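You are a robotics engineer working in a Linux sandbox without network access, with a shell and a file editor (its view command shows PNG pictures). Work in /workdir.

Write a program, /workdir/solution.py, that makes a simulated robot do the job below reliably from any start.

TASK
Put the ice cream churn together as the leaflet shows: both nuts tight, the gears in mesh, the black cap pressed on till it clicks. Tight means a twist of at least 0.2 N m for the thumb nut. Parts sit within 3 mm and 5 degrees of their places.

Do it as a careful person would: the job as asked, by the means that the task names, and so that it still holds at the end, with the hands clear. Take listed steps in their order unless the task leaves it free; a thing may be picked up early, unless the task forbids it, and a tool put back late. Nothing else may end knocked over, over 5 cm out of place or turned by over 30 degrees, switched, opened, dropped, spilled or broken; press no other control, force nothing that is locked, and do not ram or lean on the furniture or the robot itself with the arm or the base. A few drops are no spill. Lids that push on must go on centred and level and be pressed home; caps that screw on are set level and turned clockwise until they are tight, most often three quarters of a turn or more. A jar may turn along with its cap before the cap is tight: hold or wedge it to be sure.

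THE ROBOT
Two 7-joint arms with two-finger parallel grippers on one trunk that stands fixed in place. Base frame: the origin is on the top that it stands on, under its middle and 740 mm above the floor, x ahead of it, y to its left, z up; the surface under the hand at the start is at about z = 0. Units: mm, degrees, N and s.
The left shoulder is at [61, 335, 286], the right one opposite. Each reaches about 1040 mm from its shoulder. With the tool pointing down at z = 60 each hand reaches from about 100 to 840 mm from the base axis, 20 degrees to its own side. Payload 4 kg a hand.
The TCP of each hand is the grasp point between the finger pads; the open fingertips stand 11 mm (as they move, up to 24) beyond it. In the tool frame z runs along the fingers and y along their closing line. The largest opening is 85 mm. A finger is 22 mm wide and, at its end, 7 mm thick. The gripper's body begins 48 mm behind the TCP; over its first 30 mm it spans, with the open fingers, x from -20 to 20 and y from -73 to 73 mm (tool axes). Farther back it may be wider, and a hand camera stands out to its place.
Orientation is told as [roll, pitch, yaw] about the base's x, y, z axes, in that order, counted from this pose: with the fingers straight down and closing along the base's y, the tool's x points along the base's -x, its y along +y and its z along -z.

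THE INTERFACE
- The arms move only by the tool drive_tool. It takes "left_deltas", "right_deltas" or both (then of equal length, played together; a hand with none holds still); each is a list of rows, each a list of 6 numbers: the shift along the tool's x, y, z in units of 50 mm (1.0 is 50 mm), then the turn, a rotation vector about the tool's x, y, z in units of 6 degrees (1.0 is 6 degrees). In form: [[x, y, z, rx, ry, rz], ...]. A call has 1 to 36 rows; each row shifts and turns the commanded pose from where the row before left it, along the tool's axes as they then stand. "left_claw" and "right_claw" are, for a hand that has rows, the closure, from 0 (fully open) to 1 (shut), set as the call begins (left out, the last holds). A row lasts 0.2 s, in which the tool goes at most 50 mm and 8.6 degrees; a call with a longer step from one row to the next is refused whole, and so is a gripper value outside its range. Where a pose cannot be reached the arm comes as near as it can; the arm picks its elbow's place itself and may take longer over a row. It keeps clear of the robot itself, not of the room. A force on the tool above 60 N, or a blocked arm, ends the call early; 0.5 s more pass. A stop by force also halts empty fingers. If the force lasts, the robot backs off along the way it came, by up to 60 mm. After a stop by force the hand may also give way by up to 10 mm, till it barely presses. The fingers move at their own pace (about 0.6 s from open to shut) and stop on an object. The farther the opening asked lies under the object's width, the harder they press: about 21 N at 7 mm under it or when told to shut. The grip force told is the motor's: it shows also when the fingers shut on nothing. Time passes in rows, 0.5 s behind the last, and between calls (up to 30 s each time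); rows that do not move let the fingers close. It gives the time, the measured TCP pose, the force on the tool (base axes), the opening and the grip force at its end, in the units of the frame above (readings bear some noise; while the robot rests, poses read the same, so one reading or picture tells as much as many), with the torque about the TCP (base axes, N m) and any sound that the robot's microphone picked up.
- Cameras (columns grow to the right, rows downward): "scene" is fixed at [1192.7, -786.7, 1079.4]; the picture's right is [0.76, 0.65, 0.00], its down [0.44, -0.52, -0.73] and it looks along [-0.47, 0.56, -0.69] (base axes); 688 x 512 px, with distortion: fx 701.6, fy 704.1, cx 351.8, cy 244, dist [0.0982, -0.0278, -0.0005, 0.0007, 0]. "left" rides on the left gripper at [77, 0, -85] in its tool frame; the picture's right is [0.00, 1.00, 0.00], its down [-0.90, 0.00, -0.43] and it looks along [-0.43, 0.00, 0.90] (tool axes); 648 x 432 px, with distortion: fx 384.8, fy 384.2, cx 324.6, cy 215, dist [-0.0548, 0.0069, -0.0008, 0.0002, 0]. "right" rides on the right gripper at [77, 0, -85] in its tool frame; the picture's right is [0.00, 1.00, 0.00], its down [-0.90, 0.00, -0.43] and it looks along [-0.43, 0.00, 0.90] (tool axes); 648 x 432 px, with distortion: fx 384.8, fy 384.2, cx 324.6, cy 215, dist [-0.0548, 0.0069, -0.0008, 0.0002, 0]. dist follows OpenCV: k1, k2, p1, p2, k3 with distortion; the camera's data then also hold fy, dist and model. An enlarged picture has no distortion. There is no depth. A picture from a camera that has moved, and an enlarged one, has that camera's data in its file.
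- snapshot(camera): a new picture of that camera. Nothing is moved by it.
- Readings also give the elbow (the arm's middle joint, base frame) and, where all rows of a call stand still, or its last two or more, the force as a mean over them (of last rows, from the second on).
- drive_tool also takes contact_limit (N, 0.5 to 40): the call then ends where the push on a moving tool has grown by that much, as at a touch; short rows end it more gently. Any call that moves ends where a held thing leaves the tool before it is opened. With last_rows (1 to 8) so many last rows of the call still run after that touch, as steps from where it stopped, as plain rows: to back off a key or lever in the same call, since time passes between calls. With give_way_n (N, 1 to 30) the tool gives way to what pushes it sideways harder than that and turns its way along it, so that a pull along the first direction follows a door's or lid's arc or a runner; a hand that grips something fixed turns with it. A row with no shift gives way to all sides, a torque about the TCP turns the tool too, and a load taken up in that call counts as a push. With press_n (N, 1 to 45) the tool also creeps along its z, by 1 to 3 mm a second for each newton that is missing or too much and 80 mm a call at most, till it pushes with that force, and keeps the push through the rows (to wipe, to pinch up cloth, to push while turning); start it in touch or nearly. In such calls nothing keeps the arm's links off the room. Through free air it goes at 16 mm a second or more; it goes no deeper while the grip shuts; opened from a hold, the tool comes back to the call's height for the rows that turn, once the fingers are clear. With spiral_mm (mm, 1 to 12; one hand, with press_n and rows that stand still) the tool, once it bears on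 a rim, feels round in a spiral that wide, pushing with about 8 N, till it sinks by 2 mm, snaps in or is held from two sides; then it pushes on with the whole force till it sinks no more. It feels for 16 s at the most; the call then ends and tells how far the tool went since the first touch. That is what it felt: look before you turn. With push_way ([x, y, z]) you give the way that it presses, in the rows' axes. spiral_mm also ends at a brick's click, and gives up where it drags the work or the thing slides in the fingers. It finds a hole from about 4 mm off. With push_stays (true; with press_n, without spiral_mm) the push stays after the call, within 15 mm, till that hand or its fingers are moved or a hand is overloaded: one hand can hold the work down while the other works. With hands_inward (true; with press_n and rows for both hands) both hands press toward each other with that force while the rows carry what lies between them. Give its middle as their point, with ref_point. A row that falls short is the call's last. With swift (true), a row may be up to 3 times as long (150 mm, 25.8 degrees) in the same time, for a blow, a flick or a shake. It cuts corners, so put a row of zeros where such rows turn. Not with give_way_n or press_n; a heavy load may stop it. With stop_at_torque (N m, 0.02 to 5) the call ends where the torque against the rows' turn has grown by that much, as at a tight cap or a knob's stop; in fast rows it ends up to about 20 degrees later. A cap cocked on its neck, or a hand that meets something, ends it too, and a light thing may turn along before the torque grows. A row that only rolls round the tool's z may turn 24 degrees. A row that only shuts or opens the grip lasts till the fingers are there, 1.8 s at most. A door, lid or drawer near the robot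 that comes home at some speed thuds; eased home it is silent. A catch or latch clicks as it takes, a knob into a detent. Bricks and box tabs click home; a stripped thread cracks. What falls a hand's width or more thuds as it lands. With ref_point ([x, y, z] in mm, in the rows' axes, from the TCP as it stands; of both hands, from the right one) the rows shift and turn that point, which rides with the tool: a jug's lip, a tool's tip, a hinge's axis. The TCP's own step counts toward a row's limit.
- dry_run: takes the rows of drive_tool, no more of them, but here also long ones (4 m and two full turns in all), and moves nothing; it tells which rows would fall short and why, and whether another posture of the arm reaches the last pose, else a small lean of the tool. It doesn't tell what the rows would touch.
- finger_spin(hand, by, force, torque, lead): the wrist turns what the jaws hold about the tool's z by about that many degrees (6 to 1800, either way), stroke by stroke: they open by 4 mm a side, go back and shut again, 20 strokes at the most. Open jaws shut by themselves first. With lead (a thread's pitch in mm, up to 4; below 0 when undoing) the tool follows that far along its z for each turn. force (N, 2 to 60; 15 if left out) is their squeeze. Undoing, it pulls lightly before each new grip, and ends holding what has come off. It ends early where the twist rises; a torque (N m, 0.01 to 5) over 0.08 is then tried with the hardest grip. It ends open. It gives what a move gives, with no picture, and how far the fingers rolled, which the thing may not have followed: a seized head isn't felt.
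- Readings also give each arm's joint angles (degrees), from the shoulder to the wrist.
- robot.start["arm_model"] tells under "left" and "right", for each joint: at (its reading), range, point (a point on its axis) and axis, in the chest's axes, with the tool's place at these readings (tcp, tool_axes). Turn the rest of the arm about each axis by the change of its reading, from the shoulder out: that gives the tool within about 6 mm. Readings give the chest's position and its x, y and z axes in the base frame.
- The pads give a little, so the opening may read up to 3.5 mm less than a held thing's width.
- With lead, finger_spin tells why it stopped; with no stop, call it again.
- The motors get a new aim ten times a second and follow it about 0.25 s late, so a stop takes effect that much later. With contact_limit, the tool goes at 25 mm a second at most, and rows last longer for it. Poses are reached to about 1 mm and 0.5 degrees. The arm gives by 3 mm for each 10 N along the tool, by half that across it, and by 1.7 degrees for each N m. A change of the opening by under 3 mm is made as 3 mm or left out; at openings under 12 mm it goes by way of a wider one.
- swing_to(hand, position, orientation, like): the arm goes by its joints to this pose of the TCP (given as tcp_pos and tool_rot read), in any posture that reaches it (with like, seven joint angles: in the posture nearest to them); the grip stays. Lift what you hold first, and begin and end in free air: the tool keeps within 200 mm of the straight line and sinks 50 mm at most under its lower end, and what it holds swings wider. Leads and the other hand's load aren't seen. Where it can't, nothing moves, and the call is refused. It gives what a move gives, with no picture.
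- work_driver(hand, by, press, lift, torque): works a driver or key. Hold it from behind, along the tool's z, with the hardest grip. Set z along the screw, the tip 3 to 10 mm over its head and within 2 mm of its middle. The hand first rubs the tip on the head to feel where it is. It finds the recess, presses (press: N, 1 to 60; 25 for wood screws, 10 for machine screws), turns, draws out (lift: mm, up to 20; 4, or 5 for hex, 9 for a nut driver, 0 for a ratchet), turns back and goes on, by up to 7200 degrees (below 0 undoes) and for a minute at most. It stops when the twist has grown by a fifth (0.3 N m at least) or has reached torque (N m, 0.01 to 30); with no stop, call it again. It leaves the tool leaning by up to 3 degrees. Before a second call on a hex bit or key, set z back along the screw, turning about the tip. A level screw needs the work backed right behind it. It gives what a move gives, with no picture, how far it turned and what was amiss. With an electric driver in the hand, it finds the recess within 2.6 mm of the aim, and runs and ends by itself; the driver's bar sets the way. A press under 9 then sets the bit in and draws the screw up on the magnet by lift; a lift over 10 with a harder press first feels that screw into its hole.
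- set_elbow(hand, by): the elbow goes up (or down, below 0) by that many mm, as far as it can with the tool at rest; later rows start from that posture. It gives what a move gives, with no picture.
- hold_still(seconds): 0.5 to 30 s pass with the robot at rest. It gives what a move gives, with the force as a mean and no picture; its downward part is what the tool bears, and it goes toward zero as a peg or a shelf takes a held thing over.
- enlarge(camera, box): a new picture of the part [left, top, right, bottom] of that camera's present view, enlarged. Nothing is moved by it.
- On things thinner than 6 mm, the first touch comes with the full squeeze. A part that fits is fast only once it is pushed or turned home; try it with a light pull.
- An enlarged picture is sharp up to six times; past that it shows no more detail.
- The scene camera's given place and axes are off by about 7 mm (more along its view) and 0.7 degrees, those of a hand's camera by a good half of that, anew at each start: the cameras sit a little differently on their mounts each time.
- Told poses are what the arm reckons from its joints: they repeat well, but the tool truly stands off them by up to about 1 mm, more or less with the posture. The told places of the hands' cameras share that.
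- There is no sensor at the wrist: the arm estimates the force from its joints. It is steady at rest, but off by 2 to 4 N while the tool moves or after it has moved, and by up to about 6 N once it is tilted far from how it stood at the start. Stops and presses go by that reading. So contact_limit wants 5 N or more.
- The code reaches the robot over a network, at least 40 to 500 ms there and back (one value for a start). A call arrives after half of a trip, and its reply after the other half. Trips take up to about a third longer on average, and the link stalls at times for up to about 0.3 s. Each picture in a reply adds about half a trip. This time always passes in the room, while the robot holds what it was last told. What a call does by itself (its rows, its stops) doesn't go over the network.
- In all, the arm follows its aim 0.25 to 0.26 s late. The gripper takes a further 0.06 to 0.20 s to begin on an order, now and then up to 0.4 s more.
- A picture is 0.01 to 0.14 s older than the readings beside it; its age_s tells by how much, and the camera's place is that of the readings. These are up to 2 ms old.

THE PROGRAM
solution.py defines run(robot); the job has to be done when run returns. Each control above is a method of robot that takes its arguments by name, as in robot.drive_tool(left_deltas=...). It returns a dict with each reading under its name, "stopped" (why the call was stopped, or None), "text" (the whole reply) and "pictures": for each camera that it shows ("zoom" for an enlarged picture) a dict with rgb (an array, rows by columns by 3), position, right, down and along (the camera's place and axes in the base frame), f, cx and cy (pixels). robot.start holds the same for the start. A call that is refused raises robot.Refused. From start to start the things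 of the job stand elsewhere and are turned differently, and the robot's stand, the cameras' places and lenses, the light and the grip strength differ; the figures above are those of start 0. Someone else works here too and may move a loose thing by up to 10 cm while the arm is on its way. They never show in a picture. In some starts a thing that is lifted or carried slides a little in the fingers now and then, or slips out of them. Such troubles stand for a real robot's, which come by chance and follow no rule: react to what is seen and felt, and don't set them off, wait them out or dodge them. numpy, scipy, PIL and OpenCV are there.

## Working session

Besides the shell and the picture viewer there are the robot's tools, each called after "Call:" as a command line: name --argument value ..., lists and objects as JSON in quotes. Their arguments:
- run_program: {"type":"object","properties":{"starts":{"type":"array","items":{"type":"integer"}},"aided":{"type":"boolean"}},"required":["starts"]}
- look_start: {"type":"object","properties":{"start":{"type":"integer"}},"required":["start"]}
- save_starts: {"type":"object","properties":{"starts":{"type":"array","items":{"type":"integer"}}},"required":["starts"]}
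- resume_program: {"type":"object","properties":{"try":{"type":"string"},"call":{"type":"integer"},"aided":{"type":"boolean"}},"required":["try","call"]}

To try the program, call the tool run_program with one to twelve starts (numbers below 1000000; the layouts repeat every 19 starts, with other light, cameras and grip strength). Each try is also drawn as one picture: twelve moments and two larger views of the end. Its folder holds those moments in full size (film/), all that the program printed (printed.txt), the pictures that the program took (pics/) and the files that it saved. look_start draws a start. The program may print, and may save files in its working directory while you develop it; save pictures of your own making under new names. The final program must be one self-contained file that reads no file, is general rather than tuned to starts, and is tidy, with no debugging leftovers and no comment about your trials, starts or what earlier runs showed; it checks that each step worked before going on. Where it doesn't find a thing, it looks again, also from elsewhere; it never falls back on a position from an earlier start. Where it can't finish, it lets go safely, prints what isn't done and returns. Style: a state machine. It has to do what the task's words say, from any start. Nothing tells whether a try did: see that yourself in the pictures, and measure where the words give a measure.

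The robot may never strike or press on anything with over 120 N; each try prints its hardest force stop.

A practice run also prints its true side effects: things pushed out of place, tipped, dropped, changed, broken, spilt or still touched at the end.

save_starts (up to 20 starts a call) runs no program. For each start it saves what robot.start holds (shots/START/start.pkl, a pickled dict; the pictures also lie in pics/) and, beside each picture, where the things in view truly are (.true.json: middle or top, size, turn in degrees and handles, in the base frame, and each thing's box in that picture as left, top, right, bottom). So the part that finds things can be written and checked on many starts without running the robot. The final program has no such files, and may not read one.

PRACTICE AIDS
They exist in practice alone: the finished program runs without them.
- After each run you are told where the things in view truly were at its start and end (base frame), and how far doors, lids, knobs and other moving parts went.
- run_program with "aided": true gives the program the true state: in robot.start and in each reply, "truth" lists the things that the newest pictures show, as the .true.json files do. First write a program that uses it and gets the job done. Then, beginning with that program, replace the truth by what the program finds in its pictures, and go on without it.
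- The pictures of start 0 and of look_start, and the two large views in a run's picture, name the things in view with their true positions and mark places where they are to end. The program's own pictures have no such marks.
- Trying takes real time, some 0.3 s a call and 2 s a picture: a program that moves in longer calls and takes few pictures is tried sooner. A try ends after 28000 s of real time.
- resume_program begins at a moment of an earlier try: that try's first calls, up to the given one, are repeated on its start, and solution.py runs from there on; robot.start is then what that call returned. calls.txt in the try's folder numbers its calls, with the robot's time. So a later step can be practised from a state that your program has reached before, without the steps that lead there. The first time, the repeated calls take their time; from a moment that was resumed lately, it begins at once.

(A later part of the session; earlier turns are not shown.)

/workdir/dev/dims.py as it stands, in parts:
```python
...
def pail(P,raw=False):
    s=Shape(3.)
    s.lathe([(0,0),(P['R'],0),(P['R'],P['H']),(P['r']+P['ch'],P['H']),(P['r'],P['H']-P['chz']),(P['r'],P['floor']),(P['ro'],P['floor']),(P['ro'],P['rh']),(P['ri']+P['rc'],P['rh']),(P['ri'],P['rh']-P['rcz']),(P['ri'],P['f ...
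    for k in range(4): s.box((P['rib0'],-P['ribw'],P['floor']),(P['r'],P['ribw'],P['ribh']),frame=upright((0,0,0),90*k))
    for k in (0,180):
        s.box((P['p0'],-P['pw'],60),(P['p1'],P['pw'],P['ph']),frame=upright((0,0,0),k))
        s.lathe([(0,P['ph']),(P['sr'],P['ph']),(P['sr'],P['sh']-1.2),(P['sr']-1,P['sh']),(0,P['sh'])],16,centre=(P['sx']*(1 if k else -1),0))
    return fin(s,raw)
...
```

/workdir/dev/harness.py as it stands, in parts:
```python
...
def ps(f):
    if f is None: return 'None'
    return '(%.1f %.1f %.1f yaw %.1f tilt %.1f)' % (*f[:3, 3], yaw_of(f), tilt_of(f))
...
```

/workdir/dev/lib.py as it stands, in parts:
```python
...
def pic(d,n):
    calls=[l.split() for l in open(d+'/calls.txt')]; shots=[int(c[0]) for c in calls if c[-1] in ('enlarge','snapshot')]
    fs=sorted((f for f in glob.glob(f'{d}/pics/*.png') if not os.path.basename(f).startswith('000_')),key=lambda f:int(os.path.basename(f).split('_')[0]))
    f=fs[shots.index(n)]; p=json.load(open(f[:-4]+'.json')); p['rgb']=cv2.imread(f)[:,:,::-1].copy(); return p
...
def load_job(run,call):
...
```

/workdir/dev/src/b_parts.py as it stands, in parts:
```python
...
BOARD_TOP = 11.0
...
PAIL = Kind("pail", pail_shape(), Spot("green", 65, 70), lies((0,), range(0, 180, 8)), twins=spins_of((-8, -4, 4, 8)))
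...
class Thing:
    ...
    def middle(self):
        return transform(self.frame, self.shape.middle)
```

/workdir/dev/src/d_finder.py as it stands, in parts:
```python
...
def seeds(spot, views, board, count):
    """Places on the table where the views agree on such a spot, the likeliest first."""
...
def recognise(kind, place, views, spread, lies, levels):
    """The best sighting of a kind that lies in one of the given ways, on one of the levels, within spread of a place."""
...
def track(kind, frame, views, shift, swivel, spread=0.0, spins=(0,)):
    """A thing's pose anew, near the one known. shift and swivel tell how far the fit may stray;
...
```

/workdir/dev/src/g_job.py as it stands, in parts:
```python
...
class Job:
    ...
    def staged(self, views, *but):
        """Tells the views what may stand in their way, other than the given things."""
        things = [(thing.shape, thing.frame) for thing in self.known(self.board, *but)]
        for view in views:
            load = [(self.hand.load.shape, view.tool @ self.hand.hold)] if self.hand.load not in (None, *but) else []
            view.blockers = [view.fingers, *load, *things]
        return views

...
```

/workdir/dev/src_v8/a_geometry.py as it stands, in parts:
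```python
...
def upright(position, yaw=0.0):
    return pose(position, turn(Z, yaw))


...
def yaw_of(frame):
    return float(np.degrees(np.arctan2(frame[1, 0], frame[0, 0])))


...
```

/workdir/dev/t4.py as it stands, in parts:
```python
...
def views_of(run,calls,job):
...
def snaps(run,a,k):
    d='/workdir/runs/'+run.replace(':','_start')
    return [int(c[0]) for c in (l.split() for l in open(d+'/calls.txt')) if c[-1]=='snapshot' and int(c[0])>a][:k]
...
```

```bash
cd /workdir/dev; sed -n 1,420p src/g_job.py
```

```text
# ---------------------------------------------------------------- the job

LOOKOUT = 380.0
MOST_SETBACKS = 10
NUT_TORQUE, NUT_PITCH = 0.33, 1.0
FIND_ORDER = [BLOCK, BRIDGE, CANISTER, PADDLE, LID, CRANK, NUT, GEAR, CAP]

# A thing to measure: the point and span to look at, and how far off it may be in place, in turn and in spin.
Guide = collections.namedtuple("Guide", "thing point span shift swivel spins")


def levelled(frame):
    return pose(frame[:3, 3], turn_onto(frame[:3, 2], Z) @ frame[:3, :3])


def untried(places, tried, apart):
    return [new for new in places if all(np.linalg.norm(new - old) > apart for old in tried)]


class Job:
    """The state machine: each state is a method that returns the next state, or None at the end."""

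    def __init__(self, robot):
        self.robot = robot
        self.hands = [Hand(robot, side) for side in ("left", "right")]
        self.hand = self.hands[0]  # the one at work; the other waits at the side
        self.pail, self.board, self.leaflet = Thing(PAIL), Thing(BOARD), Thing(LEAFLET)
        self.stand = Thing(STAND, np.eye(4))
        self.parts = [Thing(kind) for kind in LEAFLET_ORDER]
        self.plan = None
        self.must_look, self.last_seen = True, None  # whether a survey is due, and where a lost thing was
        self.setbacks = self.regrasps = 0  # since a part last went home

    def run(self):
        state = self.get_ready
        while state:
            try:
                state = state()
            except (Trouble, self.robot.Refused) as trouble:
                print(f"{state.__name__}: {trouble}")
                self.setbacks += 1
                if isinstance(trouble, Blocked) and self.plan:
                    self.plan.shun()
                if self.setbacks > MOST_SETBACKS + 3:
                    break
                state = self.mind_slip() if isinstance(trouble, Slipped) else self.recover
                if self.setbacks > MOST_SETBACKS:
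                    state = self.give_up
        undone = [part.kind.name for part in self.parts if not part.home]
        print("Not done: " + ", ".join(undone) if undone else "The churn is put together.")

    # ---- what is known

    def known(self, *but):
        things = [self.stand, self.pail, self.board, self.leaflet, *self.parts]
        return [thing for thing in things if thing.frame is not None and thing not in (*but, self.hand.load)]

    def room(self, *but):
        return Room(self.known(*but), self.board.frame)

    def part(self, kind):
        return next(part for part in self.parts if part.kind is kind)

    def staged(self, views, *but):
        """Tells the views what may stand in their way, other than the given things."""
        things = [(thing.shape, thing.frame) for thing in self.known(self.board, *but)]
        for view in views:
            load = [(self.hand.load.shape, view.tool @ self.hand.hold)] if self.hand.load not in (None, *but) else []
            view.blockers = [view.fingers, *load, *things]
        return views

    def lose(self, thing):
        self.must_look, self.last_seen = True, thing.middle()
        thing.frame, thing.home = None, False

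    def note_home(self, part):
        """Notes that a part is in. The lid sets the paddle upright."""
        if part.kind is LID:
            paddle = self.part(PADDLE)
            paddle.frame = upright((*part.frame[:2, 3], paddle.frame[2, 3]), yaw_of(paddle.frame))
        part.home, self.setbacks, self.regrasps = True, 0, 0
        for hand in self.hands:
            hand.shunned.clear()

    def place_pail(self, frame):
        """Notes a new pose of the pail; what is home in it goes along."""
        for part in self.parts:
            if part.home:
                part.frame = frame @ inverse(self.pail.frame) @ part.frame
        self.pail.frame = frame

    def seats(self, part):
        """The free poses in which a part would be home."""
        kind, axis = part.kind, self.pail.frame
        if kind is BLOCK:
            seats = [spun(axis, yaw) @ pose((62, 0, 0)) for yaw in range(45, 360, 90)]
        elif kind is BRIDGE:
            seats = [axis]
        elif kind is NUT:
            seats = [axis @ upright((x, 0, 0), yaw) for x in (STUD_X, -STUD_X) for yaw in ROUND]
        elif kind is GEAR:
            paddle = self.part(PADDLE).frame
            seats = [upright(transform(paddle, (0, 0, PADDLE_LENGTH)), yaw_of(paddle) + yaw) for yaw in range(0, 360, 90)]
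        elif kind in (CRANK, CAP):
            pin = transform(self.part(BRIDGE).frame, (0, PIN_Y, 10))
            gear = self.part(GEAR).frame
            line = np.degrees(np.arctan2(*(pin - gear[:3, 3])[1::-1]))
            in_mesh = line + 186 - wrap(yaw_of(gear) - line, 30) * 12 / 30
            seats = [upright(pin, in_mesh + yaw) for yaw in range(0, 360, 12)]
        elif kind is CANISTER:
            seats = [spun(axis, yaw) for yaw in ROUND]
        else:
            seats = [upright(self.part(CANISTER).frame[:3, 3], yaw) for yaw in ROUND]
        taken = [other.frame for other in self.known(part) if other.kind is kind]
        seats = [raised(seat, axis[2, 3] + kind.seat - seat[2, 3]) for seat in seats
                 if all(level_gap(seat, other) > 25 for other in taken)]
        return np.array([seat for seat in seats if level_gap(seat, part.frame) < 12] or seats).reshape(-1, 4, 4)

    def nearest_seat(self, part, frame):
        return min(self.seats(part), key=lambda seat: gap(seat, frame) + 0.3 * twist_between(seat, frame))

    # ---- moving about

    def way_to(self, tool, opening=None):
        hand = self.hand
        return self.room().route(hand, hand.tool, tool, max(opening or 0, hand.width), hand.cargo())

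    def go(self, tool, opening=None):
        hand, path = self.hand, self.way_to(tool, opening)
        if path is None:
            raise Blocked(f"no clear way for the {hand.side} arm")
        hand.move(path, 30.0 if hand.load else 46.0, opening)
        hand.raise_elbow()

    def park(self):
        self.go(tool_at((400, self.hand.sign * 560, LOOKOUT), np.array([0, 0, 0, -self.hand.sign * 90])))

    def use(self, hand):
        if hand is not self.hand:
            self.park()
            self.hand = hand
        if hand.is_wound():
            self.park()
            hand.unwind()

    def calibrate(self):
        """Calibrates the working hand's camera if it isn't yet, over another background if need be."""
        hand = self.hand
        for attempt in range(4):
            if hand.calibrated:
                return
            if attempt:
                self.go(shifted(hand.tool, (0, -hand.sign * 70, 0)))
            hand.calibrated = hand.calibrate() > 0.6 - 0.1 * attempt

    def wide_view(self, coverage, near):
        for _ in range(6):
            hand, tool = coverage.best_view(self.hands, self.hand, self.board.frame, near)
            self.use(hand)
            if self.way_to(tool):
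                break
        self.go(tool)
        self.calibrate()
        if hand.width > 3:
            hand.set_opening(0)
        view = self.staged([hand.look()])[0]
        coverage.note(view)
        return view

    def close_views(self, place, radius, *but):
        """Two enlarged pictures of a place from different sides."""
        self.use(min(self.hands, key=lambda hand: np.linalg.norm(hand.shoulder - place) + 150 * (hand is not self.hand)))
        self.calibrate()
        views = []
        for _ in range(2):
            ways = [place - view.eye for view in views]
            for tool in itertools.islice(self.room(*but).viewpoints(self.hand, place, radius, ways), 5):
                if self.way_to(tool, FULL_OPENING):
                    self.go(tool, FULL_OPENING)
                    views.append(self.hand.look(place, 2 * radius + 45))
                    break
        return self.staged(views, *but)

    # ---- finding

    def sight(self, kind, place, views, spread, ways):
        """The best sighting of a loose part near a place: on the board, on something flat or, near the edge, on the table."""
        levels = (0, BOARD_TOP, 21) if off_board(self.board.frame, place, -30) else (BOARD_TOP, 21)
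        return recognise(kind, place, views, spread, ways, levels)

    def find_pail(self, views):
        """Finds the pail and, the first time, the board. Small changes are left to the close looks to tell."""
        filling = [part for part in self.parts if part.home]
        places = seeds(PAIL.spot, self.staged(views, self.pail, *filling), None, 2)
        frames = [recognise(PAIL, place, views, 45, PAIL.usual, (BOARD_TOP,)).frame for place in places]
        frames += [self.pail.frame] if self.pail.frame is not None else []
        self.staged(views, self.pail)
        sightings = [track(PAIL, upright((*frame[:2, 3], BOARD_TOP), yaw_of(frame)), views, (3, 3, 0.1), (0.1, 0.1, 2), 6, (0, -4, 4))
                     for frame in frames]
        if not sightings or likeliest(sightings).match < 0.4:
            return
        frame = levelled(likeliest(sightings).frame)
        if self.leaflet.frame is None:
            self.board.frame = self.pail.frame = find_board(frame, self.staged(views, self.pail))
        frame = spun(frame, 180) if abs(wrap(yaw_of(frame) - yaw_of(self.pail.frame))) > 90 else frame
        if gap(frame, self.pail.frame) > 6 or twist_between(frame, self.pail.frame) > 6:
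            self.follow_board(frame @ inverse(self.pail.frame), views)
            self.place_pail(frame)

    def follow_board(self, motion, views):
        """If the board has moved as the pail has, notes that, and that the loose parts on it have gone along."""
        before = self.board.frame
        stayed, moved = (agreement(BOARD.shape, frame, views, 2.0)[0] for frame in (before, motion @ before))
        if moved > stayed + 0.1:
            riders = [part for part in self.parts if part.frame is not None and not part.home and not off_board(before, part.middle())]
            for thing in (self.board, *riders):
                thing.frame = motion @ thing.frame

    def place_leaflet(self, views, coverage):
        """Looks behind the board from one place after another till the leaflet's place is sure."""
        for _ in range(4):
            views.append(self.wide_view(coverage, transform(self.board.frame, (0, 260, 0))))
            views[-1].balance(self.board.frame)
            sighting = find_leaflet(self.board.frame, views)
            if sighting.match > 0.55 and sighting.length > 1600:
                break
        self.leaflet.frame = sighting.frame

    def find_large(self, kind, views, tried):
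        """Looks for one more large part, standing or fallen, at places not tried yet. Tells whether it found a missing one."""
        for spot, ways, spread in ((kind.spot, kind.usual, 0.25), (kind.fallen_spot, kind.unusual, 0.35)):
            places = seeds(spot, self.staged(views), self.board.frame, 4)
            if ways is PADDLE.usual:
                places.insert(0, transform(self.board.frame, (*PADDLE_HOLDER, 70)))
            for place in untried(places, tried[spot], 25)[:3]:
                sighting = self.sight(kind, place, self.staged(views), spread * kind.shape.radius + 16, ways)
                part = sighting.match > 0.36 and sighting.length > 3 * kind.shape.radius and self.adopt(sighting)
                plain = sighting.match > 0.46 and len(views) > 5 and ways is kind.usual
                if part and (plain or self.look_closely(part)):
                    return True
                if part:
                    part.frame = None
                    tried[spot].append(place)
        return False

    def find_small(self, kind, views, tried):
        """Looks closely at spots of a small part's colour that aren't tried yet. Tells whether it found a missing part."""
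        places = seeds(kind.spot, self.staged(views), self.board.frame, 3)
        for place in untried(places, tried[kind.spot], 15)[:2]:
            tried[kind.spot].append(place)
            close = self.close_views(place, kind.shape.radius + 8)
            if close:
                alike = [other for other in FIND_ORDER if other.spot == kind.spot]
                sighting = likeliest(self.sight(other, place, close, 0.3 * kind.shape.radius + 7, other.usual) for other in alike)
                if sighting.match < 0.38 and kind.unusual:
                    sighting = self.sight(kind, place, close, 20, kind.unusual)
                if sighting.match > 0.38 and self.adopt(sighting):
                    return True
        return False

    def adopt(self, sighting):
        """Gives a sighting to a part whose place is unknown, unless it shows a known part again. Returns that part."""
        middle = transform(sighting.frame, sighting.kind.shape.middle)
        same = [part for part in self.parts if part.kind is sighting.kind]
        if any(part.frame is not None and np.linalg.norm(part.middle() - middle) < 14 for part in same):
            return None
        part = next((part for part in same if part.frame is None), None)
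        if part:
            part.frame = sighting.frame
        return part

    def check_neighbours(self):
        """Looks whether the loose parts below the hand still lie where they did."""
        view = self.staged([self.hand.look()])[0]
        view.balance(self.board.frame)
        near = [part for part in self.parts if part.frame is not None and not part.home and level_gap(part.frame, view.tool) < 220]
        moved = [part for part in near if is_gone(part, self.staged([view], part)[0])]
        for part in moved:
            self.lose(part)
        if moved:
            raise Trouble(f"the {moved[0].kind.name} has been moved")

    def look_closely(self, part):
        """Measures a part whose pose is roughly known from two sides. Tells whether it is there."""
        close = self.close_views(part.middle(), part.shape.radius + 10, part)
        for spread, ways in ((14, [part.frame[:3, :3], *part.kind.usual]), (36, part.kind.unusual)):
            sighting = self.sight(part.kind, part.middle(), close, spread, ways) if close and ways else None
            if (sighting and sighting.match > 0.38 and sighting.length > 2 * part.shape.radius
                    and self.room(part).bears(part.shape, sighting.frame)):
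                part.frame = sighting.frame
                return True
        return False

    # ---- states: finding and planning

    def get_ready(self):
        for self.hand in self.hands[::-1]:
            self.hand.move([raised(self.hand.tool, max(LOOKOUT - self.hand.tool[2, 3], 1))])
            if self.hand.is_wound():
                self.hand.unwind()
        self.hand = self.hands[1]
        self.use(self.hands[0])
        return self.survey

    def survey(self):
        """Looks over the table from one place after another until every part is found or, after many looks, the next one.
        A part that was felt to go home and lies nowhere else is then taken to be there."""
        coverage, views, tried = Coverage(), [], collections.defaultdict(list)
        first_time = self.leaflet.frame is None
        for count in range(1, 15):
            views.append(self.wide_view(coverage, self.last_seen))
            if self.pail.frame is None or count == (5 if first_time else 2):
                self.find_pail(views)
            if self.pail.frame is None or count < (5 if first_time else 2):
                continue
            for view in self.staged(views):
                view.balance(self.board.frame)
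            if self.leaflet.frame is None:
                self.place_leaflet(views, coverage)
            for kind in FIND_ORDER:
                found = True
                while found and any(part.kind is kind and part.frame is None for part in self.parts):
                    found = (self.find_large if kind.shape.radius > SMALL else self.find_small)(kind, views, tried)
            for part in self.parts:
                if count >= 9 and part.frame is None and part.felt_at is not None:
                    part.frame = part.felt_at
                    self.note_home(part)
            waiting = [part for part in self.parts if not part.home]
            if all(part.frame is not None for part in (waiting if count < 9 else waiting[:1])):
                self.must_look, self.last_seen = False, None
                return self.choose
        self.setbacks += 3
        raise Trouble("not every part could be found")

    def taker(self, hand, seats):
        """The hand that is to put a part in after this hand has set it down."""
        tools = np.array([tool_at(seat[:3, 3] + 70 * Z, np.array([0, 0, 0, yaw])) for seat in seats for yaw in (0, 120, 240)])
        return min(self.hands, key=lambda other: other.strain(tools).min() - 0.5 * (other is hand))

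    def best_plan(self, due):
        """Straight to the seat if a hand can do that well, else by way of the board."""
        best, least = None, 12.0 + 4 * self.regrasps
        pairs = sorted(itertools.product(self.hands, due), key=lambda pair: np.linalg.norm(pair[0].shoulder - pair[1].middle()))
        for final in (True, False)[:1 + (self.regrasps < 7)]:
            for hand, part in pairs:
                change, seats = 1.5 * (hand is not self.hand), self.seats(part)
                found = self.room(part).plan(hand, part, seats, least - change, None if final else self.taker(hand, seats))
                if found:
                    least, best = found[0] + change - 0.7, found[1]
            if best:
                return best
            least = np.inf
        return None

    def passable(self, plan):
        """Whether there is a way to the part, and one for the part from there to its goal."""
        hand, tool = plan.hand, plan.origin @ plan.grip
        cargo = transform(plan.hold, plan.thing.shape.sparse)
        return (self.room().route(hand, hand.tool, backed(tool, STAND_OFF), max(plan.opening, hand.width))
                and self.room(plan.thing).route(hand, raised(tool, plan.lift()), plan.hover() @ plan.grip, plan.width, cargo))

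    def choose(self):
        """Plans the leaflet's next step."""
        waiting = [part for part in self.parts if not part.home]
        if not waiting:
            return self.finish
        due = [part for part in waiting if part.kind is waiting[0].kind and part.frame is not None]
        if self.must_look or not due:
            return self.survey
        for _ in range(8):
            self.plan = self.best_plan(due)
            if self.plan is None:
                break
            if self.passable(self.plan):
                return self.approach
            self.plan.shun()
        return self.drag

    def drag(self):
        """Draws a part that no hand can take a little way into the open, to find it anew there."""
        part = next(part for part in self.parts if not part.home and part.frame is not None)
        room = self.room(part)
        strokes = [(*stroke, hand) for hand in self.hands for stroke in room.drags(hand, part)]
        for _, first, last, hand in sorted(strokes, key=lambda stroke: -stroke[0])[:6]:
            self.use(hand)
            if self.way_to(raised(first, STAND_OFF)):
                self.go(raised(first, STAND_OFF))
                hand.set_opening(0)
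                if hand.feel_to(raised(first, -12), via=raised(first, 15)):
                    hand.follow([shifted(hand.tool, last[:3, 3] - first[:3, 3])], 4.0, **hand.pushing(-Z, 10.0))
                break
        self.lose(part)
        raise Trouble(f"no hand could take the {part.kind.name} as it lay")

    # ---- states: taking a part

    def approach(self):
        plan, part = self.plan, self.plan.thing
        self.use(plan.hand)
        self.calibrate()
        hand, before = self.hand, backed(part.frame @ plan.grip, STAND_OFF)
        path = self.way_to(before, plan.opening)
        if path is None:
            raise Blocked(f"no clear way to the {part.kind.name}")
        high = max([0] + [index for index, tool in enumerate(path) if tool[2, 3] > max(before[2, 3], TALLEST_LOOSE + 25)])
        hand.move(path[:high + 1], 46.0, plan.opening)
        hand.raise_elbow()
        if self.setbacks < MOST_SETBACKS / 2:
            self.check_neighbours()
        hand.move([*path[high + 1:], before], 30.0)
        view = hand.look(part.middle(), 2 * part.shape.radius + 30)
        sighting = track(part.kind, part.frame, self.staged([view], part), (2, 2, 0.5), (1, 1, 2), 8)
        if sighting.match < 0.35:
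            self.lose(part)
            raise Trouble(f"the {part.kind.name} isn't where it was")
        moved, part.frame, plan.origin = gap(part.frame, sighting.frame), sighting.frame, sighting.frame
        if moved > 6:
            self.back_off()
```

```bash
cd /workdir/dev; sed -n 420,729p src/g_job.py
```

```text
            self.back_off()
            if not self.look_closely(part):
                self.lose(part)
            raise Trouble(f"the {part.kind.name} has been moved")
        return self.grasp

    def grasp(self):
        plan, hand, part = self.plan, self.hand, self.plan.thing
        tool = part.frame @ plan.grip
        if hand.feel_to(tool, via=backed(tool, STAND_OFF - 15)) and gap(hand.tool, tool) > 2.5:
            plan.shun()
            self.lose(part)
            raise Trouble(f"the fingers met something on the way to the {part.kind.name}")
        hand.set_opening(0)
        if not max(plan.width - 5, 0.6) < hand.width < plan.width + 3:
            hand.set_opening(plan.opening)
            self.lose(part)
            raise Trouble(f"the fingers didn't close on the {part.kind.name} as they should")
        hand.load, hand.hold = part, inverse(plan.grip) if gap(hand.tool, tool) < 0.5 else inverse(hand.tool) @ part.frame
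        hand.sounds.clear()
        part.felt_at = None
        if part.kind is NUT and plan.final and level_gap(part.frame, plan.goal) < 3:
            return self.tighten
        hand.move([raised(hand.tool, plan.lift())], 12.0)
        return self.carry

    def measure_hold(self):
        hand = self.hand
        kind = hand.load.kind
        view = hand.look(transform(hand.tool @ hand.hold, kind.shape.middle), 2 * kind.shape.radius + 24)
        sighting = track_held(kind, hand.hold, self.staged([view], hand.load)[0])
        if sighting.match > 0.3:
            hand.hold = inverse(view.tool) @ sighting.frame
        return sighting.match > 0.3

    def choose_rest(self):
        """Chooses where to set down a part that has swung round between the pads."""
        plan, hand, room, grip = self.plan, self.hand, self.room(), inverse(self.hand.hold)
        spots = room.free_spots([hand], plan.thing.shape.radius)
        goals, costs = room.rests(hand, plan.thing, grip, plan.width, spots)
        found = room.best_goal(hand, plan.thing.kind, grip, plan.width, goals, costs, final=False)
        if found:
            plan.goal, plan.final, plan.hold = found[1], False, hand.hold

    def carry(self):
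        plan, hand = self.plan, self.hand
        self.measure_hold()
        if plan.thing.kind.has_toppled(plan.origin) and twist_between(hand.hold, plan.hold) > 12:
            self.choose_rest()
        self.go(plan.hover() @ inverse(hand.hold))
        return self.align if plan.final else self.set_down

    def set_down(self):
        """Sets the part down, to take it anew."""
        plan, hand, part = self.plan, self.hand, self.plan.thing
        self.measure_hold()
        tool = plan.goal @ inverse(hand.hold)
        hand.feel_to(raised(tool, -2), via=raised(tool, 15))
        self.release()
        self.regrasps += 1
        if not self.look_closely(part):
            self.lose(part)
        return self.choose

    def release(self):
        """Lets go of the part and draws the hand back."""
        hand, part = self.hand, self.hand.load
        part.frame, hand.load = hand.tool @ hand.hold, None
        hand.set_opening(min(self.plan.width + 9, FULL_OPENING))
        hand.move([backed(hand.tool, 32)], 15.0)

    # ---- states: putting a part in

    def guides(self, kind):
        """What to measure before a part goes in."""
        pail = Guide(self.pail, (0, 0, 100), 230, (3, 3, 0.5), (0.1, 0.1, 1.5), (0, -3, 3))
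        canister = Guide(self.part(CANISTER), (0, 0, 115), 130, (2, 2, 1), (0.2, 0.2, 0.1), (0,))
        leaning = Guide(self.part(PADDLE), (0, 0, PADDLE_LENGTH - 15), 60, (3, 3, 0.5), (2, 2, 5), (0,))
        paddle = Guide(self.part(PADDLE), (0, 0, PADDLE_LENGTH - 8), 36, (1.5, 1.5, 0.5), (0.2, 0.2, 8), (0, 15, -15, 30, -30, 45))
        bridge = Guide(self.part(BRIDGE), (0, 15, 10), 200, (2, 2, 1), (0.2, 0.2, 1.5), (0,))
        gear = Guide(self.part(GEAR), (0, 0, 10), 50, (1.5, 1.5, 0.7), (0.5, 0.5, 5), (0, 10, -10))
        return {CANISTER: [pail], BLOCK: [pail], PADDLE: [canister], LID: [canister, leaning], BRIDGE: [pail, paddle],
                NUT: [pail], GEAR: [paddle], CRANK: [bridge, gear], CAP: [bridge]}[kind]

    def outlooks(self, guides):
        """Two poses of the tool near the present one from which the camera sees the guides past the load."""
        hand, tools = self.hand, self.room().nearby(self.hand)
        lengths = np.zeros((len(tools), len(guides)))
        for (row, tool), (column, guide) in itertools.product(enumerate(tools), enumerate(guides)):
            camera, thing = hand.camera(tool), guide.thing
            camera.blockers = [(finger_shape(round(hand.width)), tool), (hand.load.shape, tool @ hand.hold),
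                               *((other.shape, other.frame) for other in self.known(self.board, thing))]
            index = thing.shape.contour(transform(inverse(thing.frame), camera.eye))
            index = index[np.linalg.norm(thing.shape.points[index] - guide.point, axis=1) < guide.span / 2]
            points = transform(thing.frame, thing.shape.points[index[::1 + len(index) // 120]])
            seen = camera.inside(camera.project(points), 8) & ~camera.blocked(points, [(thing.shape, thing.frame)])
            lengths[row, column] = seen.mean() / np.linalg.norm(points.mean(0) - camera.eye)
        scores = (lengths / (lengths.max(0) + 1e-9)).min(1) - np.array([gap(tool, hand.tool) for tool in tools]) / 350
        first = tools[scores.argmax()]
        return tools[np.argmax(scores + [min(level_gap(tool, first), 50) / 50 for tool in tools])], first

    def align(self):
        """Measures the held part and what takes it with one camera, so that the camera's errors cancel."""
        plan, hand, kind = self.plan, self.hand, self.plan.thing.kind
        above, guides = hand.tool, self.guides(kind)
        views = [[] for _ in guides]
        for tool in self.outlooks(guides):
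            hand.move([above, tool], 20.0)
            for guide, seen in zip(guides, views):
                seen.append(hand.look(transform(guide.thing.frame, guide.point), guide.span))
        hand.move([above], 20.0)
        if not self.measure_hold():
            raise Trouble(f"the {kind.name} can't be made out in the fingers")
        for (thing, _, _, shift, swivel, spins), seen in zip(guides, views):
            sighting = track(thing.kind, thing.frame, self.staged(seen, thing), shift, swivel, 7, spins)
            if sighting.match < 0.3:
                self.must_look, self.last_seen = True, self.pail.middle()
                raise Trouble(f"the {thing.kind.name} isn't where it was")
            if thing is self.pail:
                self.place_pail(levelled(sighting.frame))
            else:
                thing.frame = sighting.frame
        plan.goal = self.nearest_seat(plan.thing, plan.goal)
        cramped = self.room().hand_gap(hand, plan.goal @ inverse(hand.hold), hand.width + 3) < 0.3
        askew = kind is NUT and (np.linalg.norm(hand.hold[:2, 3]) > 2.5 or angle_between(hand.hold[:3, 2], -Z) > 4)
        if cramped or askew:
            raise Trouble(f"the {kind.name} can't be put in as it is held")
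        return self.insert

    def height_left(self):
        return (self.hand.tool @ self.hand.hold)[2, 3] - self.plan.goal[2, 3]

    def thread_on_paddle(self):
        """Brings the held part's hole over the top of the paddle's shaft, which may lean, and a little way down it."""
        hand, top = self.hand, transform(self.part(PADDLE).frame, (0, 0, PADDLE_LENGTH))
        tool = pose(top, self.plan.goal[:3, :3]) @ inverse(hand.hold)
        hand.move([raised(tool, 8)], 8.0)
        if hand.feel_to(raised(tool, -14 if hand.load.kind is LID else -6)):
            hand.press(-Z, 5.0, 3.0)

    def has_slid(self):
        """Measures the hold anew and tells whether the part has moved in the fingers."""
        hand, before = self.hand, self.hand.hold
        self.measure_hold()
        if gap(hand.hold, before) < 1.5 and twist_between(hand.hold, before) < 2:
            hand.hold = before
        return hand.hold is not before

    def insert(self):
        """Lowers the part onto its seat; where it catches, it feels round for the way, then tries it turned a little."""
        plan, hand, kind = self.plan, self.hand, self.plan.thing.kind
        if kind in (LID, BRIDGE):
            self.thread_on_paddle()
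            height = max(self.height_left() - 4, 0)
        else:
            height = kind.entry - kind.seat + 6
            hand.move([raised(plan.goal, height) @ inverse(hand.hold)], 8.0)
        for twist in (0, 1, -1, 2, -2)[:5 if kind.wiggle else 2]:
            seated = spun(plan.goal, twist * kind.wiggle) @ inverse(hand.hold)
            hand.feel_to(raised(seated, -2), via=raised(seated, height))
            if self.height_left() > kind.slack and (twist or not self.has_slid()):
                hand.press(-Z, min(kind.push, 10), 3.0)
            if self.height_left() < kind.slack:
                break
            hand.move([raised(hand.tool, 3)], 5.0)
            height = self.height_left()
        else:
            raise Trouble(f"the {kind.name} stays {self.height_left():.0f} mm above its seat")
        if level_gap(hand.tool @ hand.hold, plan.goal) > 4.5 or (kind is NUT and self.height_left() < 3):
            raise Trouble(f"the {kind.name} has gone down beside its seat")
        return {NUT: self.tighten, LID: self.press_home, CAP: self.press_home}.get(kind, self.let_go)

    def press_home(self):
        self.hand.press(-Z, self.plan.thing.kind.push)
        return self.let_go

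    def tighten(self):
        """Spins the nut down its stud till the twist rises. After every two turns the hand is centred on it anew."""
        plan, hand = self.plan, self.hand
        height, hand.load = self.height_left(), None
        for _ in range(7):
            plan.thing.frame = raised(plan.goal, height)
            stopped = hand.call("finger_spin", hand=hand.side, by=720, force=15, torque=NUT_TORQUE, lead=NUT_PITCH)["stopped"]
            if stopped:
                break
            height = max(height - 2 * NUT_PITCH, 0)
            hand.move([tool_at(plan.goal[:3, 3] + (height + hand.hold[2, 3]) * Z, attitude(hand.tool) * (0, 0, 0, 1))], 5.0)
        if "torque asked for" not in str(stopped):
            raise Trouble(f"the thumb nut doesn't get tight: {stopped}")
        plan.thing.felt_at = plan.goal
        hand.move([backed(hand.tool, 32)], 15.0)
        return self.verify

    def let_go(self):
        part = self.plan.thing
        self.release()
        if part.kind is CAP:
            return self.verify if self.hand.has_clicked() else self.snap_cap
        part.felt_at = self.plan.goal
        return self.verify

    def snap_cap(self):
        """Presses the cap down with the shut fingertips till it clicks."""
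        hand, cap, clear = self.hand, self.plan.thing, self.hand.tool
        hand.set_opening(0)
        hand.move([pose(transform(cap.frame, (0, 0, 22)) + fingertip(0) * Z, clear[:3, :3])], 8.0)
        hand.press(-Z, 38.0)
        hand.move([clear], 8.0)
        cap.frame = self.plan.goal
        return self.verify

    def sight_on_seat(self, views):
        """The part just put in, as it sits on its seat or a little over it."""
        kind, seat = self.plan.thing.kind, upright(self.plan.goal[:3, 3], yaw_of(self.plan.thing.frame))
        return likeliest(track(kind, seat @ pose(rise * Z, rotation), views, (1, 1, 1.5), (0.3, 0.3, 4))
                         for rise in (0, 3, 6) for rotation in kind.play)

    def is_seated(self, sighting):
        kind, frame, seat = sighting.kind, sighting.frame, self.plan.goal
        return (sighting.match > kind.plain and gap(frame, seat) < 3 and tilt_of(frame) < 5
                and (kind is not BRIDGE or twist_between(frame, seat) < 2.5))

    def verify(self):
        """Looks at the part just put in, and from two other sides if it doesn't seem home. The cap has to have clicked."""
        hand, part = self.hand, self.plan.thing
        opening = min(2 * part.shape.radius + 20, FULL_OPENING)
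        if self.room().hand_gap(hand, hand.tool, opening) > 5:
            hand.set_opening(opening)
        sighting = self.sight_on_seat(self.staged([hand.look(part.middle(), 2 * part.shape.radius + 30)], part))
        if not self.is_seated(sighting):
            close = self.close_views(part.middle(), part.shape.radius + 10, part)
            sighting = self.sight_on_seat(close) if close else sighting
            if close and sighting.match < part.kind.plain:
                sighting = recognise(part.kind, part.middle(), close, 14, part.kind.usual, self.plan.goal[2, 3] + np.arange(0, 25, 6))
        part.frame = sighting.frame
        if not (hand.has_clicked() if part.kind is CAP else self.is_seated(sighting)):
            if sighting.match < part.kind.plain:
                self.lose(part)
            else:
                part.felt_at = None
            raise Trouble(f"the {part.kind.name} isn't home")
        self.note_home(part)
        return self.choose

    # ---- states: setbacks and endings

    def mind_slip(self):
        """Notes that the part has left the fingers. If it was over its seat, it may have fallen into place."""
        hand, part = self.hand, self.hand.load
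        part.frame, hand.load = hand.tool @ hand.hold, None
        if self.plan.final and level_gap(part.frame, self.plan.goal) < 10:
            part.frame = self.plan.goal
            return self.inspect_seat
        self.lose(part)
        return self.recover

    def inspect_seat(self):
        self.back_off()
        return self.verify

    def back_off(self):
        """Takes the hand out of wherever it has got stuck."""
        hand = self.hand
        if not hand.load:
            hand.move([backed(hand.tool, STAND_OFF if hand.tool[2, 3] < 240 else 1)], 10.0)
        elif level_gap(hand.tool @ hand.hold, self.plan.goal) < 15:
            hand.move([raised(hand.tool, max((self.plan.hover() - hand.tool @ hand.hold)[2, 3], 1))], 10.0)

    def recover(self):
        """With empty fingers it plans anew. With a part it tries once more, then puts the part back."""
        self.back_off()
        if not self.hand.load:
            return self.choose
        self.plan.failures += 1
        if self.plan.failures > 3:
            return self.unload
        stuck = self.must_look or self.plan.failures > 1
        return self.put_back if stuck and level_gap(self.plan.origin, self.pail.frame) > 100 else self.carry

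    def put_back(self):
        """Takes the held part back to where it lay."""
        self.plan.shun()
        self.plan.goal, self.plan.final = self.plan.origin, False
        return self.carry

    def unload(self):
        """Lowers the held part, as it hangs, till it touches: over an open place if there is a way to one."""
        hand, part = self.hand, self.hand.load
        for spot in self.room().free_spots([hand], part.shape.radius):
            with contextlib.suppress(Blocked):
                self.go(shifted(hand.tool, (spot - transform(hand.tool @ hand.hold, part.shape.middle)) * (1, 1, 0)))
                break
        hand.feel_to(raised(hand.tool, -transform(hand.tool, hand.cargo())[:, 2].min() - 5))
        self.release()
        self.lose(part)
        return self.choose

    def give_up(self):
        """Sets down what is held and takes the hand clear."""
        self.back_off()
        if self.hand.load:
            self.unload()
        return self.finish

    def finish(self):
        self.park()


def run(robot):
    Job(robot).run()
```

```bash
cd /workdir/dev; cat src/d_finder.py; cat t4.py; cat lib.py
```

```text
# ---------------------------------------------------------------- finding things in pictures

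TABLE_MIDDLE, TABLE_HALF = np.array([550.0, 0.0]), np.array([450.0, 690.0])


def off_board(board, points, margin=0):
    """How far points lie beyond the board's edge and a margin round it, seen from above."""
    beyond = np.abs(transform(inverse(board), points)[..., :2] - BOARD_MIDDLE) - BOARD_HALF - margin
    return np.linalg.norm(np.maximum(beyond, 0), axis=-1)


def seeds(spot, views, board, count):
    """Places on the table where the views agree on such a spot, the likeliest first."""
    tint, height, radius = spot
    pitch = max(radius / 3, 3.0)
    places = grid((TABLE_HALF[0], pitch), (TABLE_HALF[1], pitch), (0, 1)) + (*TABLE_MIDDLE, height + BOARD_TOP)
    evidence, weight = np.zeros(len(places)), np.zeros(len(places))
    for view in views:
        size = (int(1.7 * radius * view.focal / (1.1 * view.eye[2] - height)) // 2 * 2 + 1,) * 2
        free, pixels = view.unblocked().astype(np.float32), view.project(places)
        seen = view.inside(pixels)
        columns, rows = pixels[seen].round().astype(int).T
        tinted = free * view.tint(tint)
        around = cv2.blur(tinted, (4 * size[0] + 1,) * 2) / (cv2.blur(free, (4 * size[0] + 1,) * 2) + 0.1)
        evidence[seen] += (cv2.blur(tinted, size) * (1 - around))[rows, columns]
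        weight[seen] += cv2.blur(free, size)[rows, columns]
    scores = evidence / (weight + 0.5)
    if board is not None:
        scores *= 0.4 + 0.6 * np.exp(-(off_board(board, places) / 90) ** 2)
    return peaks(places[scores > 0.08], scores[scores > 0.08], count, 2 * radius)


def best_views(views, place, radius, count=3):
    """The views that show the most of a ball round a place."""
    ball = place + grid((radius, radius / 2), (radius, radius / 2), (0, 1)) * 0.8
    shares = [np.mean(view.inside(view.project(ball)) & ~view.blocked(ball)) / np.linalg.norm(view.eye - place)
              for view in views]
    return [views[index] for index in np.argsort(shares)[::-1][:count] if shares[index] > 0.3 * max(shares)]


def darkness(frame, inner, outer, view):
    """How much darker an opening looks than the rim round it, if it faces the camera."""
    if angle_between(-frame[:3, 2], view.eye - frame[:3, 3]) > 70:
        return 0.0
    bore, rim = (view.brightness(transform(frame, np.pad(np.vstack([circle(r, 40) for r in radii]), ((0, 0), (0, 1)))))
                 for radii in (np.linspace(0, inner, 5)[1:4], np.linspace(inner, outer, 6)[2:5]))
    return float(np.clip(0.8 - bore / (rim + 1), -0.4, 0.4))


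class Sighting:
    """A kind at a pose, and how well the views bear it out."""

    def __init__(self, kind, frame, views, tolerance=0.25):
        self.kind, self.frame = kind, frame
        self.match, self.length = agreement(kind.shape, frame, views, tolerance)
        self.merit = self.length * (1 - 0.6 * (1 - self.match) / max(self.match, 0.05))
        if kind.mouth:
            place, inner, outer = kind.mouth
            self.merit += 10.7 * outer * sum(darkness(frame @ place, inner, outer, view) for view in views)


def likeliest(sightings):
    return max(sightings, key=lambda sighting: sighting.merit)


def reach_for(shape, place, views):
    """The coarsest miss, in mm, from which a fit still finds its way."""
    return max(min(shape.radius / 14, 5.0), 2 * np.median([np.linalg.norm(place - view.eye) / view.focal for view in views]))


def recognise(kind, place, views, spread, lies, levels):
    """The best sighting of a kind that lies in one of the given ways, on one of the levels, within spread of a place."""
    shape = kind.shape
    views = best_views(views, place, shape.radius) or views[:1]
    reach = reach_for(shape, place, views)
    offsets = np.vstack([grid((spread, reach), (spread, reach), (0, 1)) + (0, 0, level) for level in levels])
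    guesses = []
    for rotation in lies:
        frame = pose((*(place - rotation @ shape.middle)[:2], -(shape.vertices @ rotation[2]).min()), rotation)
        scores, length = scan(shape, frame, views, offsets, reach)
        guesses.append((scores.max() * length ** 0.3, shifted(frame, offsets[scores.argmax()])))
    sightings = []
    for _, frame in sorted(guesses, key=lambda guess: -guess[0])[:3 + len(lies) // 25]:
        frame = fit(shape, frame, views, reach * np.array([1.3, 1, 0.7, 0.5, 0.3]), (10, 10, 4), (8, 8, 10))
        sightings.append(Sighting(kind, frame, views))
    best = likeliest(sightings)
    twins = [fit(shape, twin, views, reach * np.array([1, 0.5, 0.3]), (3, 3, 3), (5, 5, 5)) for twin in kind.twins_of(best.frame)]
    return likeliest([best, *(Sighting(kind, frame, views) for frame in twins)])


def track(kind, frame, views, shift, swivel, spread=0.0, spins=(0,)):
    """A thing's pose anew, near the one known. shift and swivel tell how far the fit may stray;
    it also starts from the best place within spread, for each of the spins."""
    reach = reach_for(kind.shape, transform(frame, kind.shape.middle), views)
    starts = [frame]
    offsets = grid((spread, reach / 2), (spread, reach / 2), (0, 1))
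    for start in (spun(frame, spin) for spin in spins if spread):
        starts.append(shifted(start, offsets[scan(kind.shape, start, views, offsets, reach)[0].argmax()]))
    reaches = np.geomspace(min(reach * 1.3, 3.0), 0.4, 5)
    return likeliest(Sighting(kind, fit(kind.shape, start, views, reaches, shift, swivel), views, 0.35) for start in starts)


def track_held(kind, hold, view):
    """The pose of a part in the fingers. It can slide along the pads, pivot between them and roll if it is round."""
    shape, axes, pinched = kind.shape, view.tool[:3, :3], transform(view.tool, (0, 0, 12))

    def turned(pivot, roll):
        frame = view.tool @ hold
        return pose(pinched, turn(axes[:, 1], pivot) @ turn(frame[:3, 2], roll)) @ shifted(frame, -pinched)

    def settled(frame):
        frame = fit(shape, frame, [view], (2, 1.5, 1, 0.7, 0.5, 0.4), (1.5, 0.5, 0.7), (0.7, 2, 3), axes=axes)
        return Sighting(kind, frame, [view], 0.35)

    def best_of(frames):
        best = likeliest(settled(frame) for frame in frames)
        return likeliest([best, settled(best.frame)])

    rolls = (0, -4, 4, -8, 8, -14, 14, -20, 20) if kind in (BLOCK, CRANK) else (0,)
    best = best_of(turned(0, roll) for roll in rolls)
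    if best.match > 0.52:
        return best
    offsets, guesses = grid((9, 1), (1, 1), (9, 1.5)) @ axes.T, []
    for pivot, roll in itertools.product(range(-92, 93, 4) if kind.body else range(-40, 41, 4), rolls[:1] + rolls[3:]):
        frame = turned(pivot, roll)
        if (transform(frame, shape.middle) - pinched) @ axes[:, 2] > -15:
            scores, length = scan(shape, frame, [view], offsets, 1.2)
            guesses.append((scores.max() * length ** 0.5, shifted(frame, offsets[scores.argmax()])))
    slid = best_of(frame for _, frame in sorted(guesses, key=lambda guess: -guess[0])[:8])
    return slid if slid.match > best.match + 0.05 and slid.length > max(0.6 * best.length, shape.radius) else best


def is_gone(thing, view):
    """Whether a wide view plainly shows that a thing is no longer where it was."""
    outline = view.silhouette(thing.shape, thing.frame)
    visible = outline & view.unblocked()
    if not view.inside(view.project(thing.middle()), 25) or visible.sum() < 0.6 * outline.sum():
        return False
    if thing.shape.radius < SMALL:
        return view.tint("dark" if thing.kind is CAP else thing.kind.spot.tint)[visible].mean() < 0.1 and (
            agreement(thing.shape, thing.frame, [view], 1.5)[0] < 0.4)
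    return track(thing.kind, thing.frame, [view], (2, 2, 1), (1, 1, 2), 7).match < 0.3


def find_board(pail, views):
    """The pail looks the same from both sides; the board's edges tell which way round its frame is."""
    return max((pail, spun(pail, 180)), key=lambda frame: agreement(BOARD.shape, frame, views, 2.0)[0])


def find_leaflet(board, views):
    """The leaflet stands behind the board. It is sought where its face covers paper and no wood; its edges decide."""
    face = transform(LEAFLET_FACE, grid((205, 20.5), (0, 1), (145, 29)) + (0, 0, 152))
    offsets = (grid((240, 8), (100, 8), (0, 1)) + (0, 290, -BOARD_TOP)) @ board[:3, :3].T + board[:3, 3]
    worths = [(view.tint("paper") * ~view.silhouette(BOARD.shape, board) - 2 * view.tint("wood")) * view.unblocked() for view in views]
    guesses = []
    for yaw in yaw_of(board) + np.arange(-24, 25, 4):
        places = offsets[:, None] + face @ turn(Z, yaw).T
        scores = np.zeros(len(offsets))
        for view, worth in zip(views, worths):
            pixels = view.project(places)
            columns, rows = np.moveaxis(np.clip(pixels, 0, view.size - 1).astype(int), -1, 0)
            scores += (worth[rows, columns] * view.inside(pixels)).sum(1)
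        guesses.append((scores.max(), upright(offsets[scores.argmax()], yaw)))
    frames = [frame for _, frame in sorted(guesses, key=lambda guess: -guess[0])[:4]]
    for steps, reaches in ((grid((16, 16), (0, 1), (0, 1)), (12, 8, 4, 2)), (grid((9, 9), (9, 9), (0, 1)), (5, 3, 2))):
        fits = [fit(LEAFLET.shape, frame @ pose(step), views, reaches, (10, 10, 0.1), (0.1, 0.1, 3))
                for frame, step in itertools.product(frames, steps)]
        best = likeliest(Sighting(LEAFLET, frame, views, 1.5) for frame in fits)
        frames = [best.frame]
    return best
import sys; sys.path.insert(0,'/workdir/dev')
from lib import *
import copy
def views_of(run,calls,job):
    d='/workdir/runs/'+run.replace(':','_start'); out=[]
    L=open(d+'/log.txt').read()
    for n in calls:
        p=pic(d,n)
        # which hand: nearest reading before
        import re
        side=[m for m in re.finditer(r"\[(\d+) [^\]]*\]\s+drive_tool \{'(left|right)_deltas",L) if int(m[1])<n][-1][2]
        h=job.hands[side=='right']
        out.append(View(p,pose(p['position'],Rotation.from_matrix(np.column_stack([p['right'],p['down'],p['along']])).as_matrix())@inverse(CAMERA_MOUNT),h.mount,0))
    for v in job.staged(out): v.balance(job.board.frame)
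    return out
def snaps(run,a,k):
    d='/workdir/runs/'+run.replace(':','_start')
    return [int(c[0]) for c in (l.split() for l in open(d+'/calls.txt')) if c[-1]=='snapshot' and int(c[0])>a][:k]
if __name__=='__main__':
    for run,call,kind,spots in (('013:100',61,CANISTER,[('grey',42,35),('grey',60,30),('grey',42,45)]),('013:110',int(sys.argv[1]),PADDLE,[('cream',5,25),('cream',15,25),('cream',65,20)])):
        job=load_job(run,call)
        for k in (2,3,5):
            V=views_of(run,snaps(run,call,k),job)
            for tint,h,r in spots:
                K=copy.copy(kind); K.tint=tint; K.spot=(h,r)
                print(run,k,tint,h,r,np.round(seeds(K,job.staged(V),job.board.frame,4))[:,:2].tolist())
import glob,sys,os,json,pickle,time
for _f in sorted(glob.glob('/workdir/dev/src/*.py')): exec(compile(open(_f).read(),_f,'exec'))
exec(open('/workdir/dev/harness.py').read().replace("open('log.txt', 'w', buffering=1)","sys.stdout"))
from mont import mont
def pic(d,n):
    calls=[l.split() for l in open(d+'/calls.txt')]; shots=[int(c[0]) for c in calls if c[-1] in ('enlarge','snapshot')]
    fs=sorted((f for f in glob.glob(f'{d}/pics/*.png') if not os.path.basename(f).startswith('000_')),key=lambda f:int(os.path.basename(f).split('_')[0]))
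    f=fs[shots.index(n)]; p=json.load(open(f[:-4]+'.json')); p['rgb']=cv2.imread(f)[:,:,::-1].copy(); return p
def dataset(d):
    D=pickle.load(open(d+'/data.pkl','rb')); out=[]
    for tag,side,n,tool,w in D['views']:
        v=View(pic(d,n),D['cal'][side],w); v.tag=tag; v.side=side; out.append(v)
    return D,out
class FakeRobot:
    Refused=KeyError
    def __init__(s,n): s.start=pickle.load(open(f'/workdir/shots/{n%19}/start.pkl','rb'))
def load_job(run,call):
    d='/workdir/runs/'+run.replace(':','_start'); C=pickle.load(open(d+'/ckpt.pkl','rb'))
    c=C[max(k for k in C if k<=call)]; job=Job(FakeRobot(int(run.split(':')[1])))
    src=open('/workdir/dev/trace.py').read(); i=src.index('def restore_state'); j=src.index('STATES ='); exec(src[i:j],globals())
    restore_state(job,c)
    for h in job.hands:
        h.told=h.tool; h.roll=float(h.posture(h.tool)[2]); h.width=c['hands'][job.hands.index(h)].get('width',85.)
    print('loaded',c['n'],c['state']); return job
```

```bash
cd /workdir/dev; cat > t15.py <<'EOF'
from t4 import *
job=load_job('020:207',178)
print('pail',ps(job.pail.frame),'board',ps(job.board.frame),[(p.kind.name,p.home) for p in job.parts])
V=views_of('020:207',snaps('020:207',178,2),job)
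filling=[p for p in job.parts if p.home]
places=seeds(PAIL.spot, job.staged(V, job.pail, *filling), None, 2); print(places)
for place in [*places, job.pail.middle()]:
    t=time.time(); s=recognise(PAIL, place, job.staged(V, job.pail, *filling), 45, PAIL.usual, (BOARD_TOP,)); print(place,ps(s.frame),s.match,s.merit,time.time()-t)
    f=s.frame
    s=track(PAIL, upright((*f[:2, 3], BOARD_TOP), yaw_of(f)), job.staged(V, job.pail, *filling), (3, 3, 0.1), (0.1, 0.1, 2), 6, (0, -4, 4)); print('  ',ps(s.frame),s.match,s.merit)
f=job.pail.frame
s=track(PAIL, upright((*f[:2, 3], BOARD_TOP), yaw_of(f)), job.staged(V, job.pail, *filling), (3, 3, 0.1), (0.1, 0.1, 2), 6, (0, -4, 4)); print('old  ',ps(s.frame),s.match,s.merit)
cv2.imwrite('/tmp/a.png',np.hstack([pic('/workdir/runs/020_start207',n)['rgb'][:,:,::-1] for n in snaps('020:207',178,2)]))
EOF
python3 t15.py; python3 lv.py 020:207 150 200 | cut -c1-220 | head -120
```

```text
loaded 178 survey
pail (549.5 -6.4 10.2 yaw 89.8 tilt 0.0) board (549.0 -4.4 11.0 yaw 89.6 tilt 0.0) [('canister', True), ('freezer block', True), ('freezer block', True), ('freezer block', True), ('freezer block', True), ('paddle', False), ('lid', False), ('bridge', False), ('thumb nut', False), ('thumb nut', False), ('small gear', False), ('crank gear', False), ('black cap', False)]
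[array([503.33,   0.  ,  76.  ]), array([643.33,  46.67,  76.  ])]
[503.33   0.    76.  ] (550.3 -29.7 3.9 yaw 94.0 tilt 1.9) 0.19364943611063493 -1980.0202183601157 1.751112937927246
   (555.7 -30.2 11.0 yaw 94.5 tilt 0.0) 0.2237372757473391 -1645.816011491605
[643.33  46.67  76.  ] (596.9 -1.7 10.2 yaw -174.5 tilt 1.8) 0.10195184012389935 -2576.1815729603736 1.4122581481933594
   (595.0 -7.1 11.0 yaw -174.9 tilt 0.0) 0.1124645868995629 -2488.1092419335687
[549.54  -6.39  94.16] (562.2 -31.2 9.2 yaw 87.9 tilt 1.3) 0.36145300532461677 -147.3766548774274 1.1965389251708984
   (564.6 -30.4 11.0 yaw 88.5 tilt 0.1) 0.35270478677296224 -243.02580266594435
old   (555.4 -11.2 11.0 yaw 94.3 tilt 0.0) 0.14792653037621703 -2473.5291296164187
150 431s TRACK 042 block match 0.66 len 328 (663.1 -176.6 10.8 yaw 74.9 tilt 0.4) d=[6.17 -4.63 -0.59] r=[-0.97 -1.2 0.59]
150 431s TROUBLE approach the block has been moved
151 434s STATE approach plan right block final from (663.1 -176.6 10.8 yaw 74.9 tilt 0.4) lean 0 grip [-4. 0. 113.92] goal (594.2 37.0 20.7 yaw 44.9 tilt 0.0)
155 438s TRACK 043 block match 0.66 len 328 (663.1 -176.5 10.5 yaw 74.9 tilt 0.5) d=[0.06 0.15 -0.25] r=[-0.01 -0.04 -0.06]
156 442s {n13 contact_limit: 6.0} [661.8 -179.7 125.1] [0.6 0.1 -104.8] [0.2 0.2 0.9] 40.0 
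159 445s HELD 044 block match 0.66 len 293 tool axes d=[-0.15 -1.06 0.69] r=[0.51 0.16 -0.12] hold [3.85 -1.06 114.61]
166 459s HELD 045 block match 0.61 len 271 tool axes d=[0.28 -0.02 0.23] r=[-0.03 0.19 -0.13] hold [4.13 -1.08 114.84]
166 459s TRACK 046 pail match 0.68 len 2514 (549.5 -6.4 10.2 yaw 89.8 tilt 0.1) d=[-0.73 0.36 -0.53] r=[-0.06 0.1 -0.17]
168 469s {n28 contact_limit: 6.0} [592.4 35.1 135.2] [0.5 -0.4 -135.6] [1.0 -0.4 2.1] 17.9 
171 473s TRACK 047 block match 0.59 len 126 (594.0 36.8 21.4 yaw 45.0 tilt 0.1) d=[0.48 -0.45 1.26] r=[0.07 0.09 0.24]
171 473s STATE approach plan left paddle final from (377.2 3.4 75.1 yaw 20.0 tilt 104.6) lean 53 grip [17.69 -0. 165.21] goal (550.2 -6.7 25.2 yaw -150.0 tilt 0.0)
176 489s TRACK 050 paddle match 0.60 len 205 (376.3 3.4 75.5 yaw 21.6 tilt 105.0) d=[-0.85 -0.04 0.39] r=[-0.46 -1.09 0.32]
177 492s {n12 contact_limit: 6.0} [411.0 181.1 61.7] [36.0 41.0 103.4] [-2.3 4.6 3.6] 27.2 TOUCH 
177 492s TROUBLE grasp the fingers met something on the way to the paddle
178 495s STATE survey paddle
183 509s TRACK 051 pail match 0.18 len 679 (555.2 -11.1 11.0 yaw 94.5 tilt 0.0) d=[5.63 -4.75 -0.] r=[0.02 0. 4.7]
```

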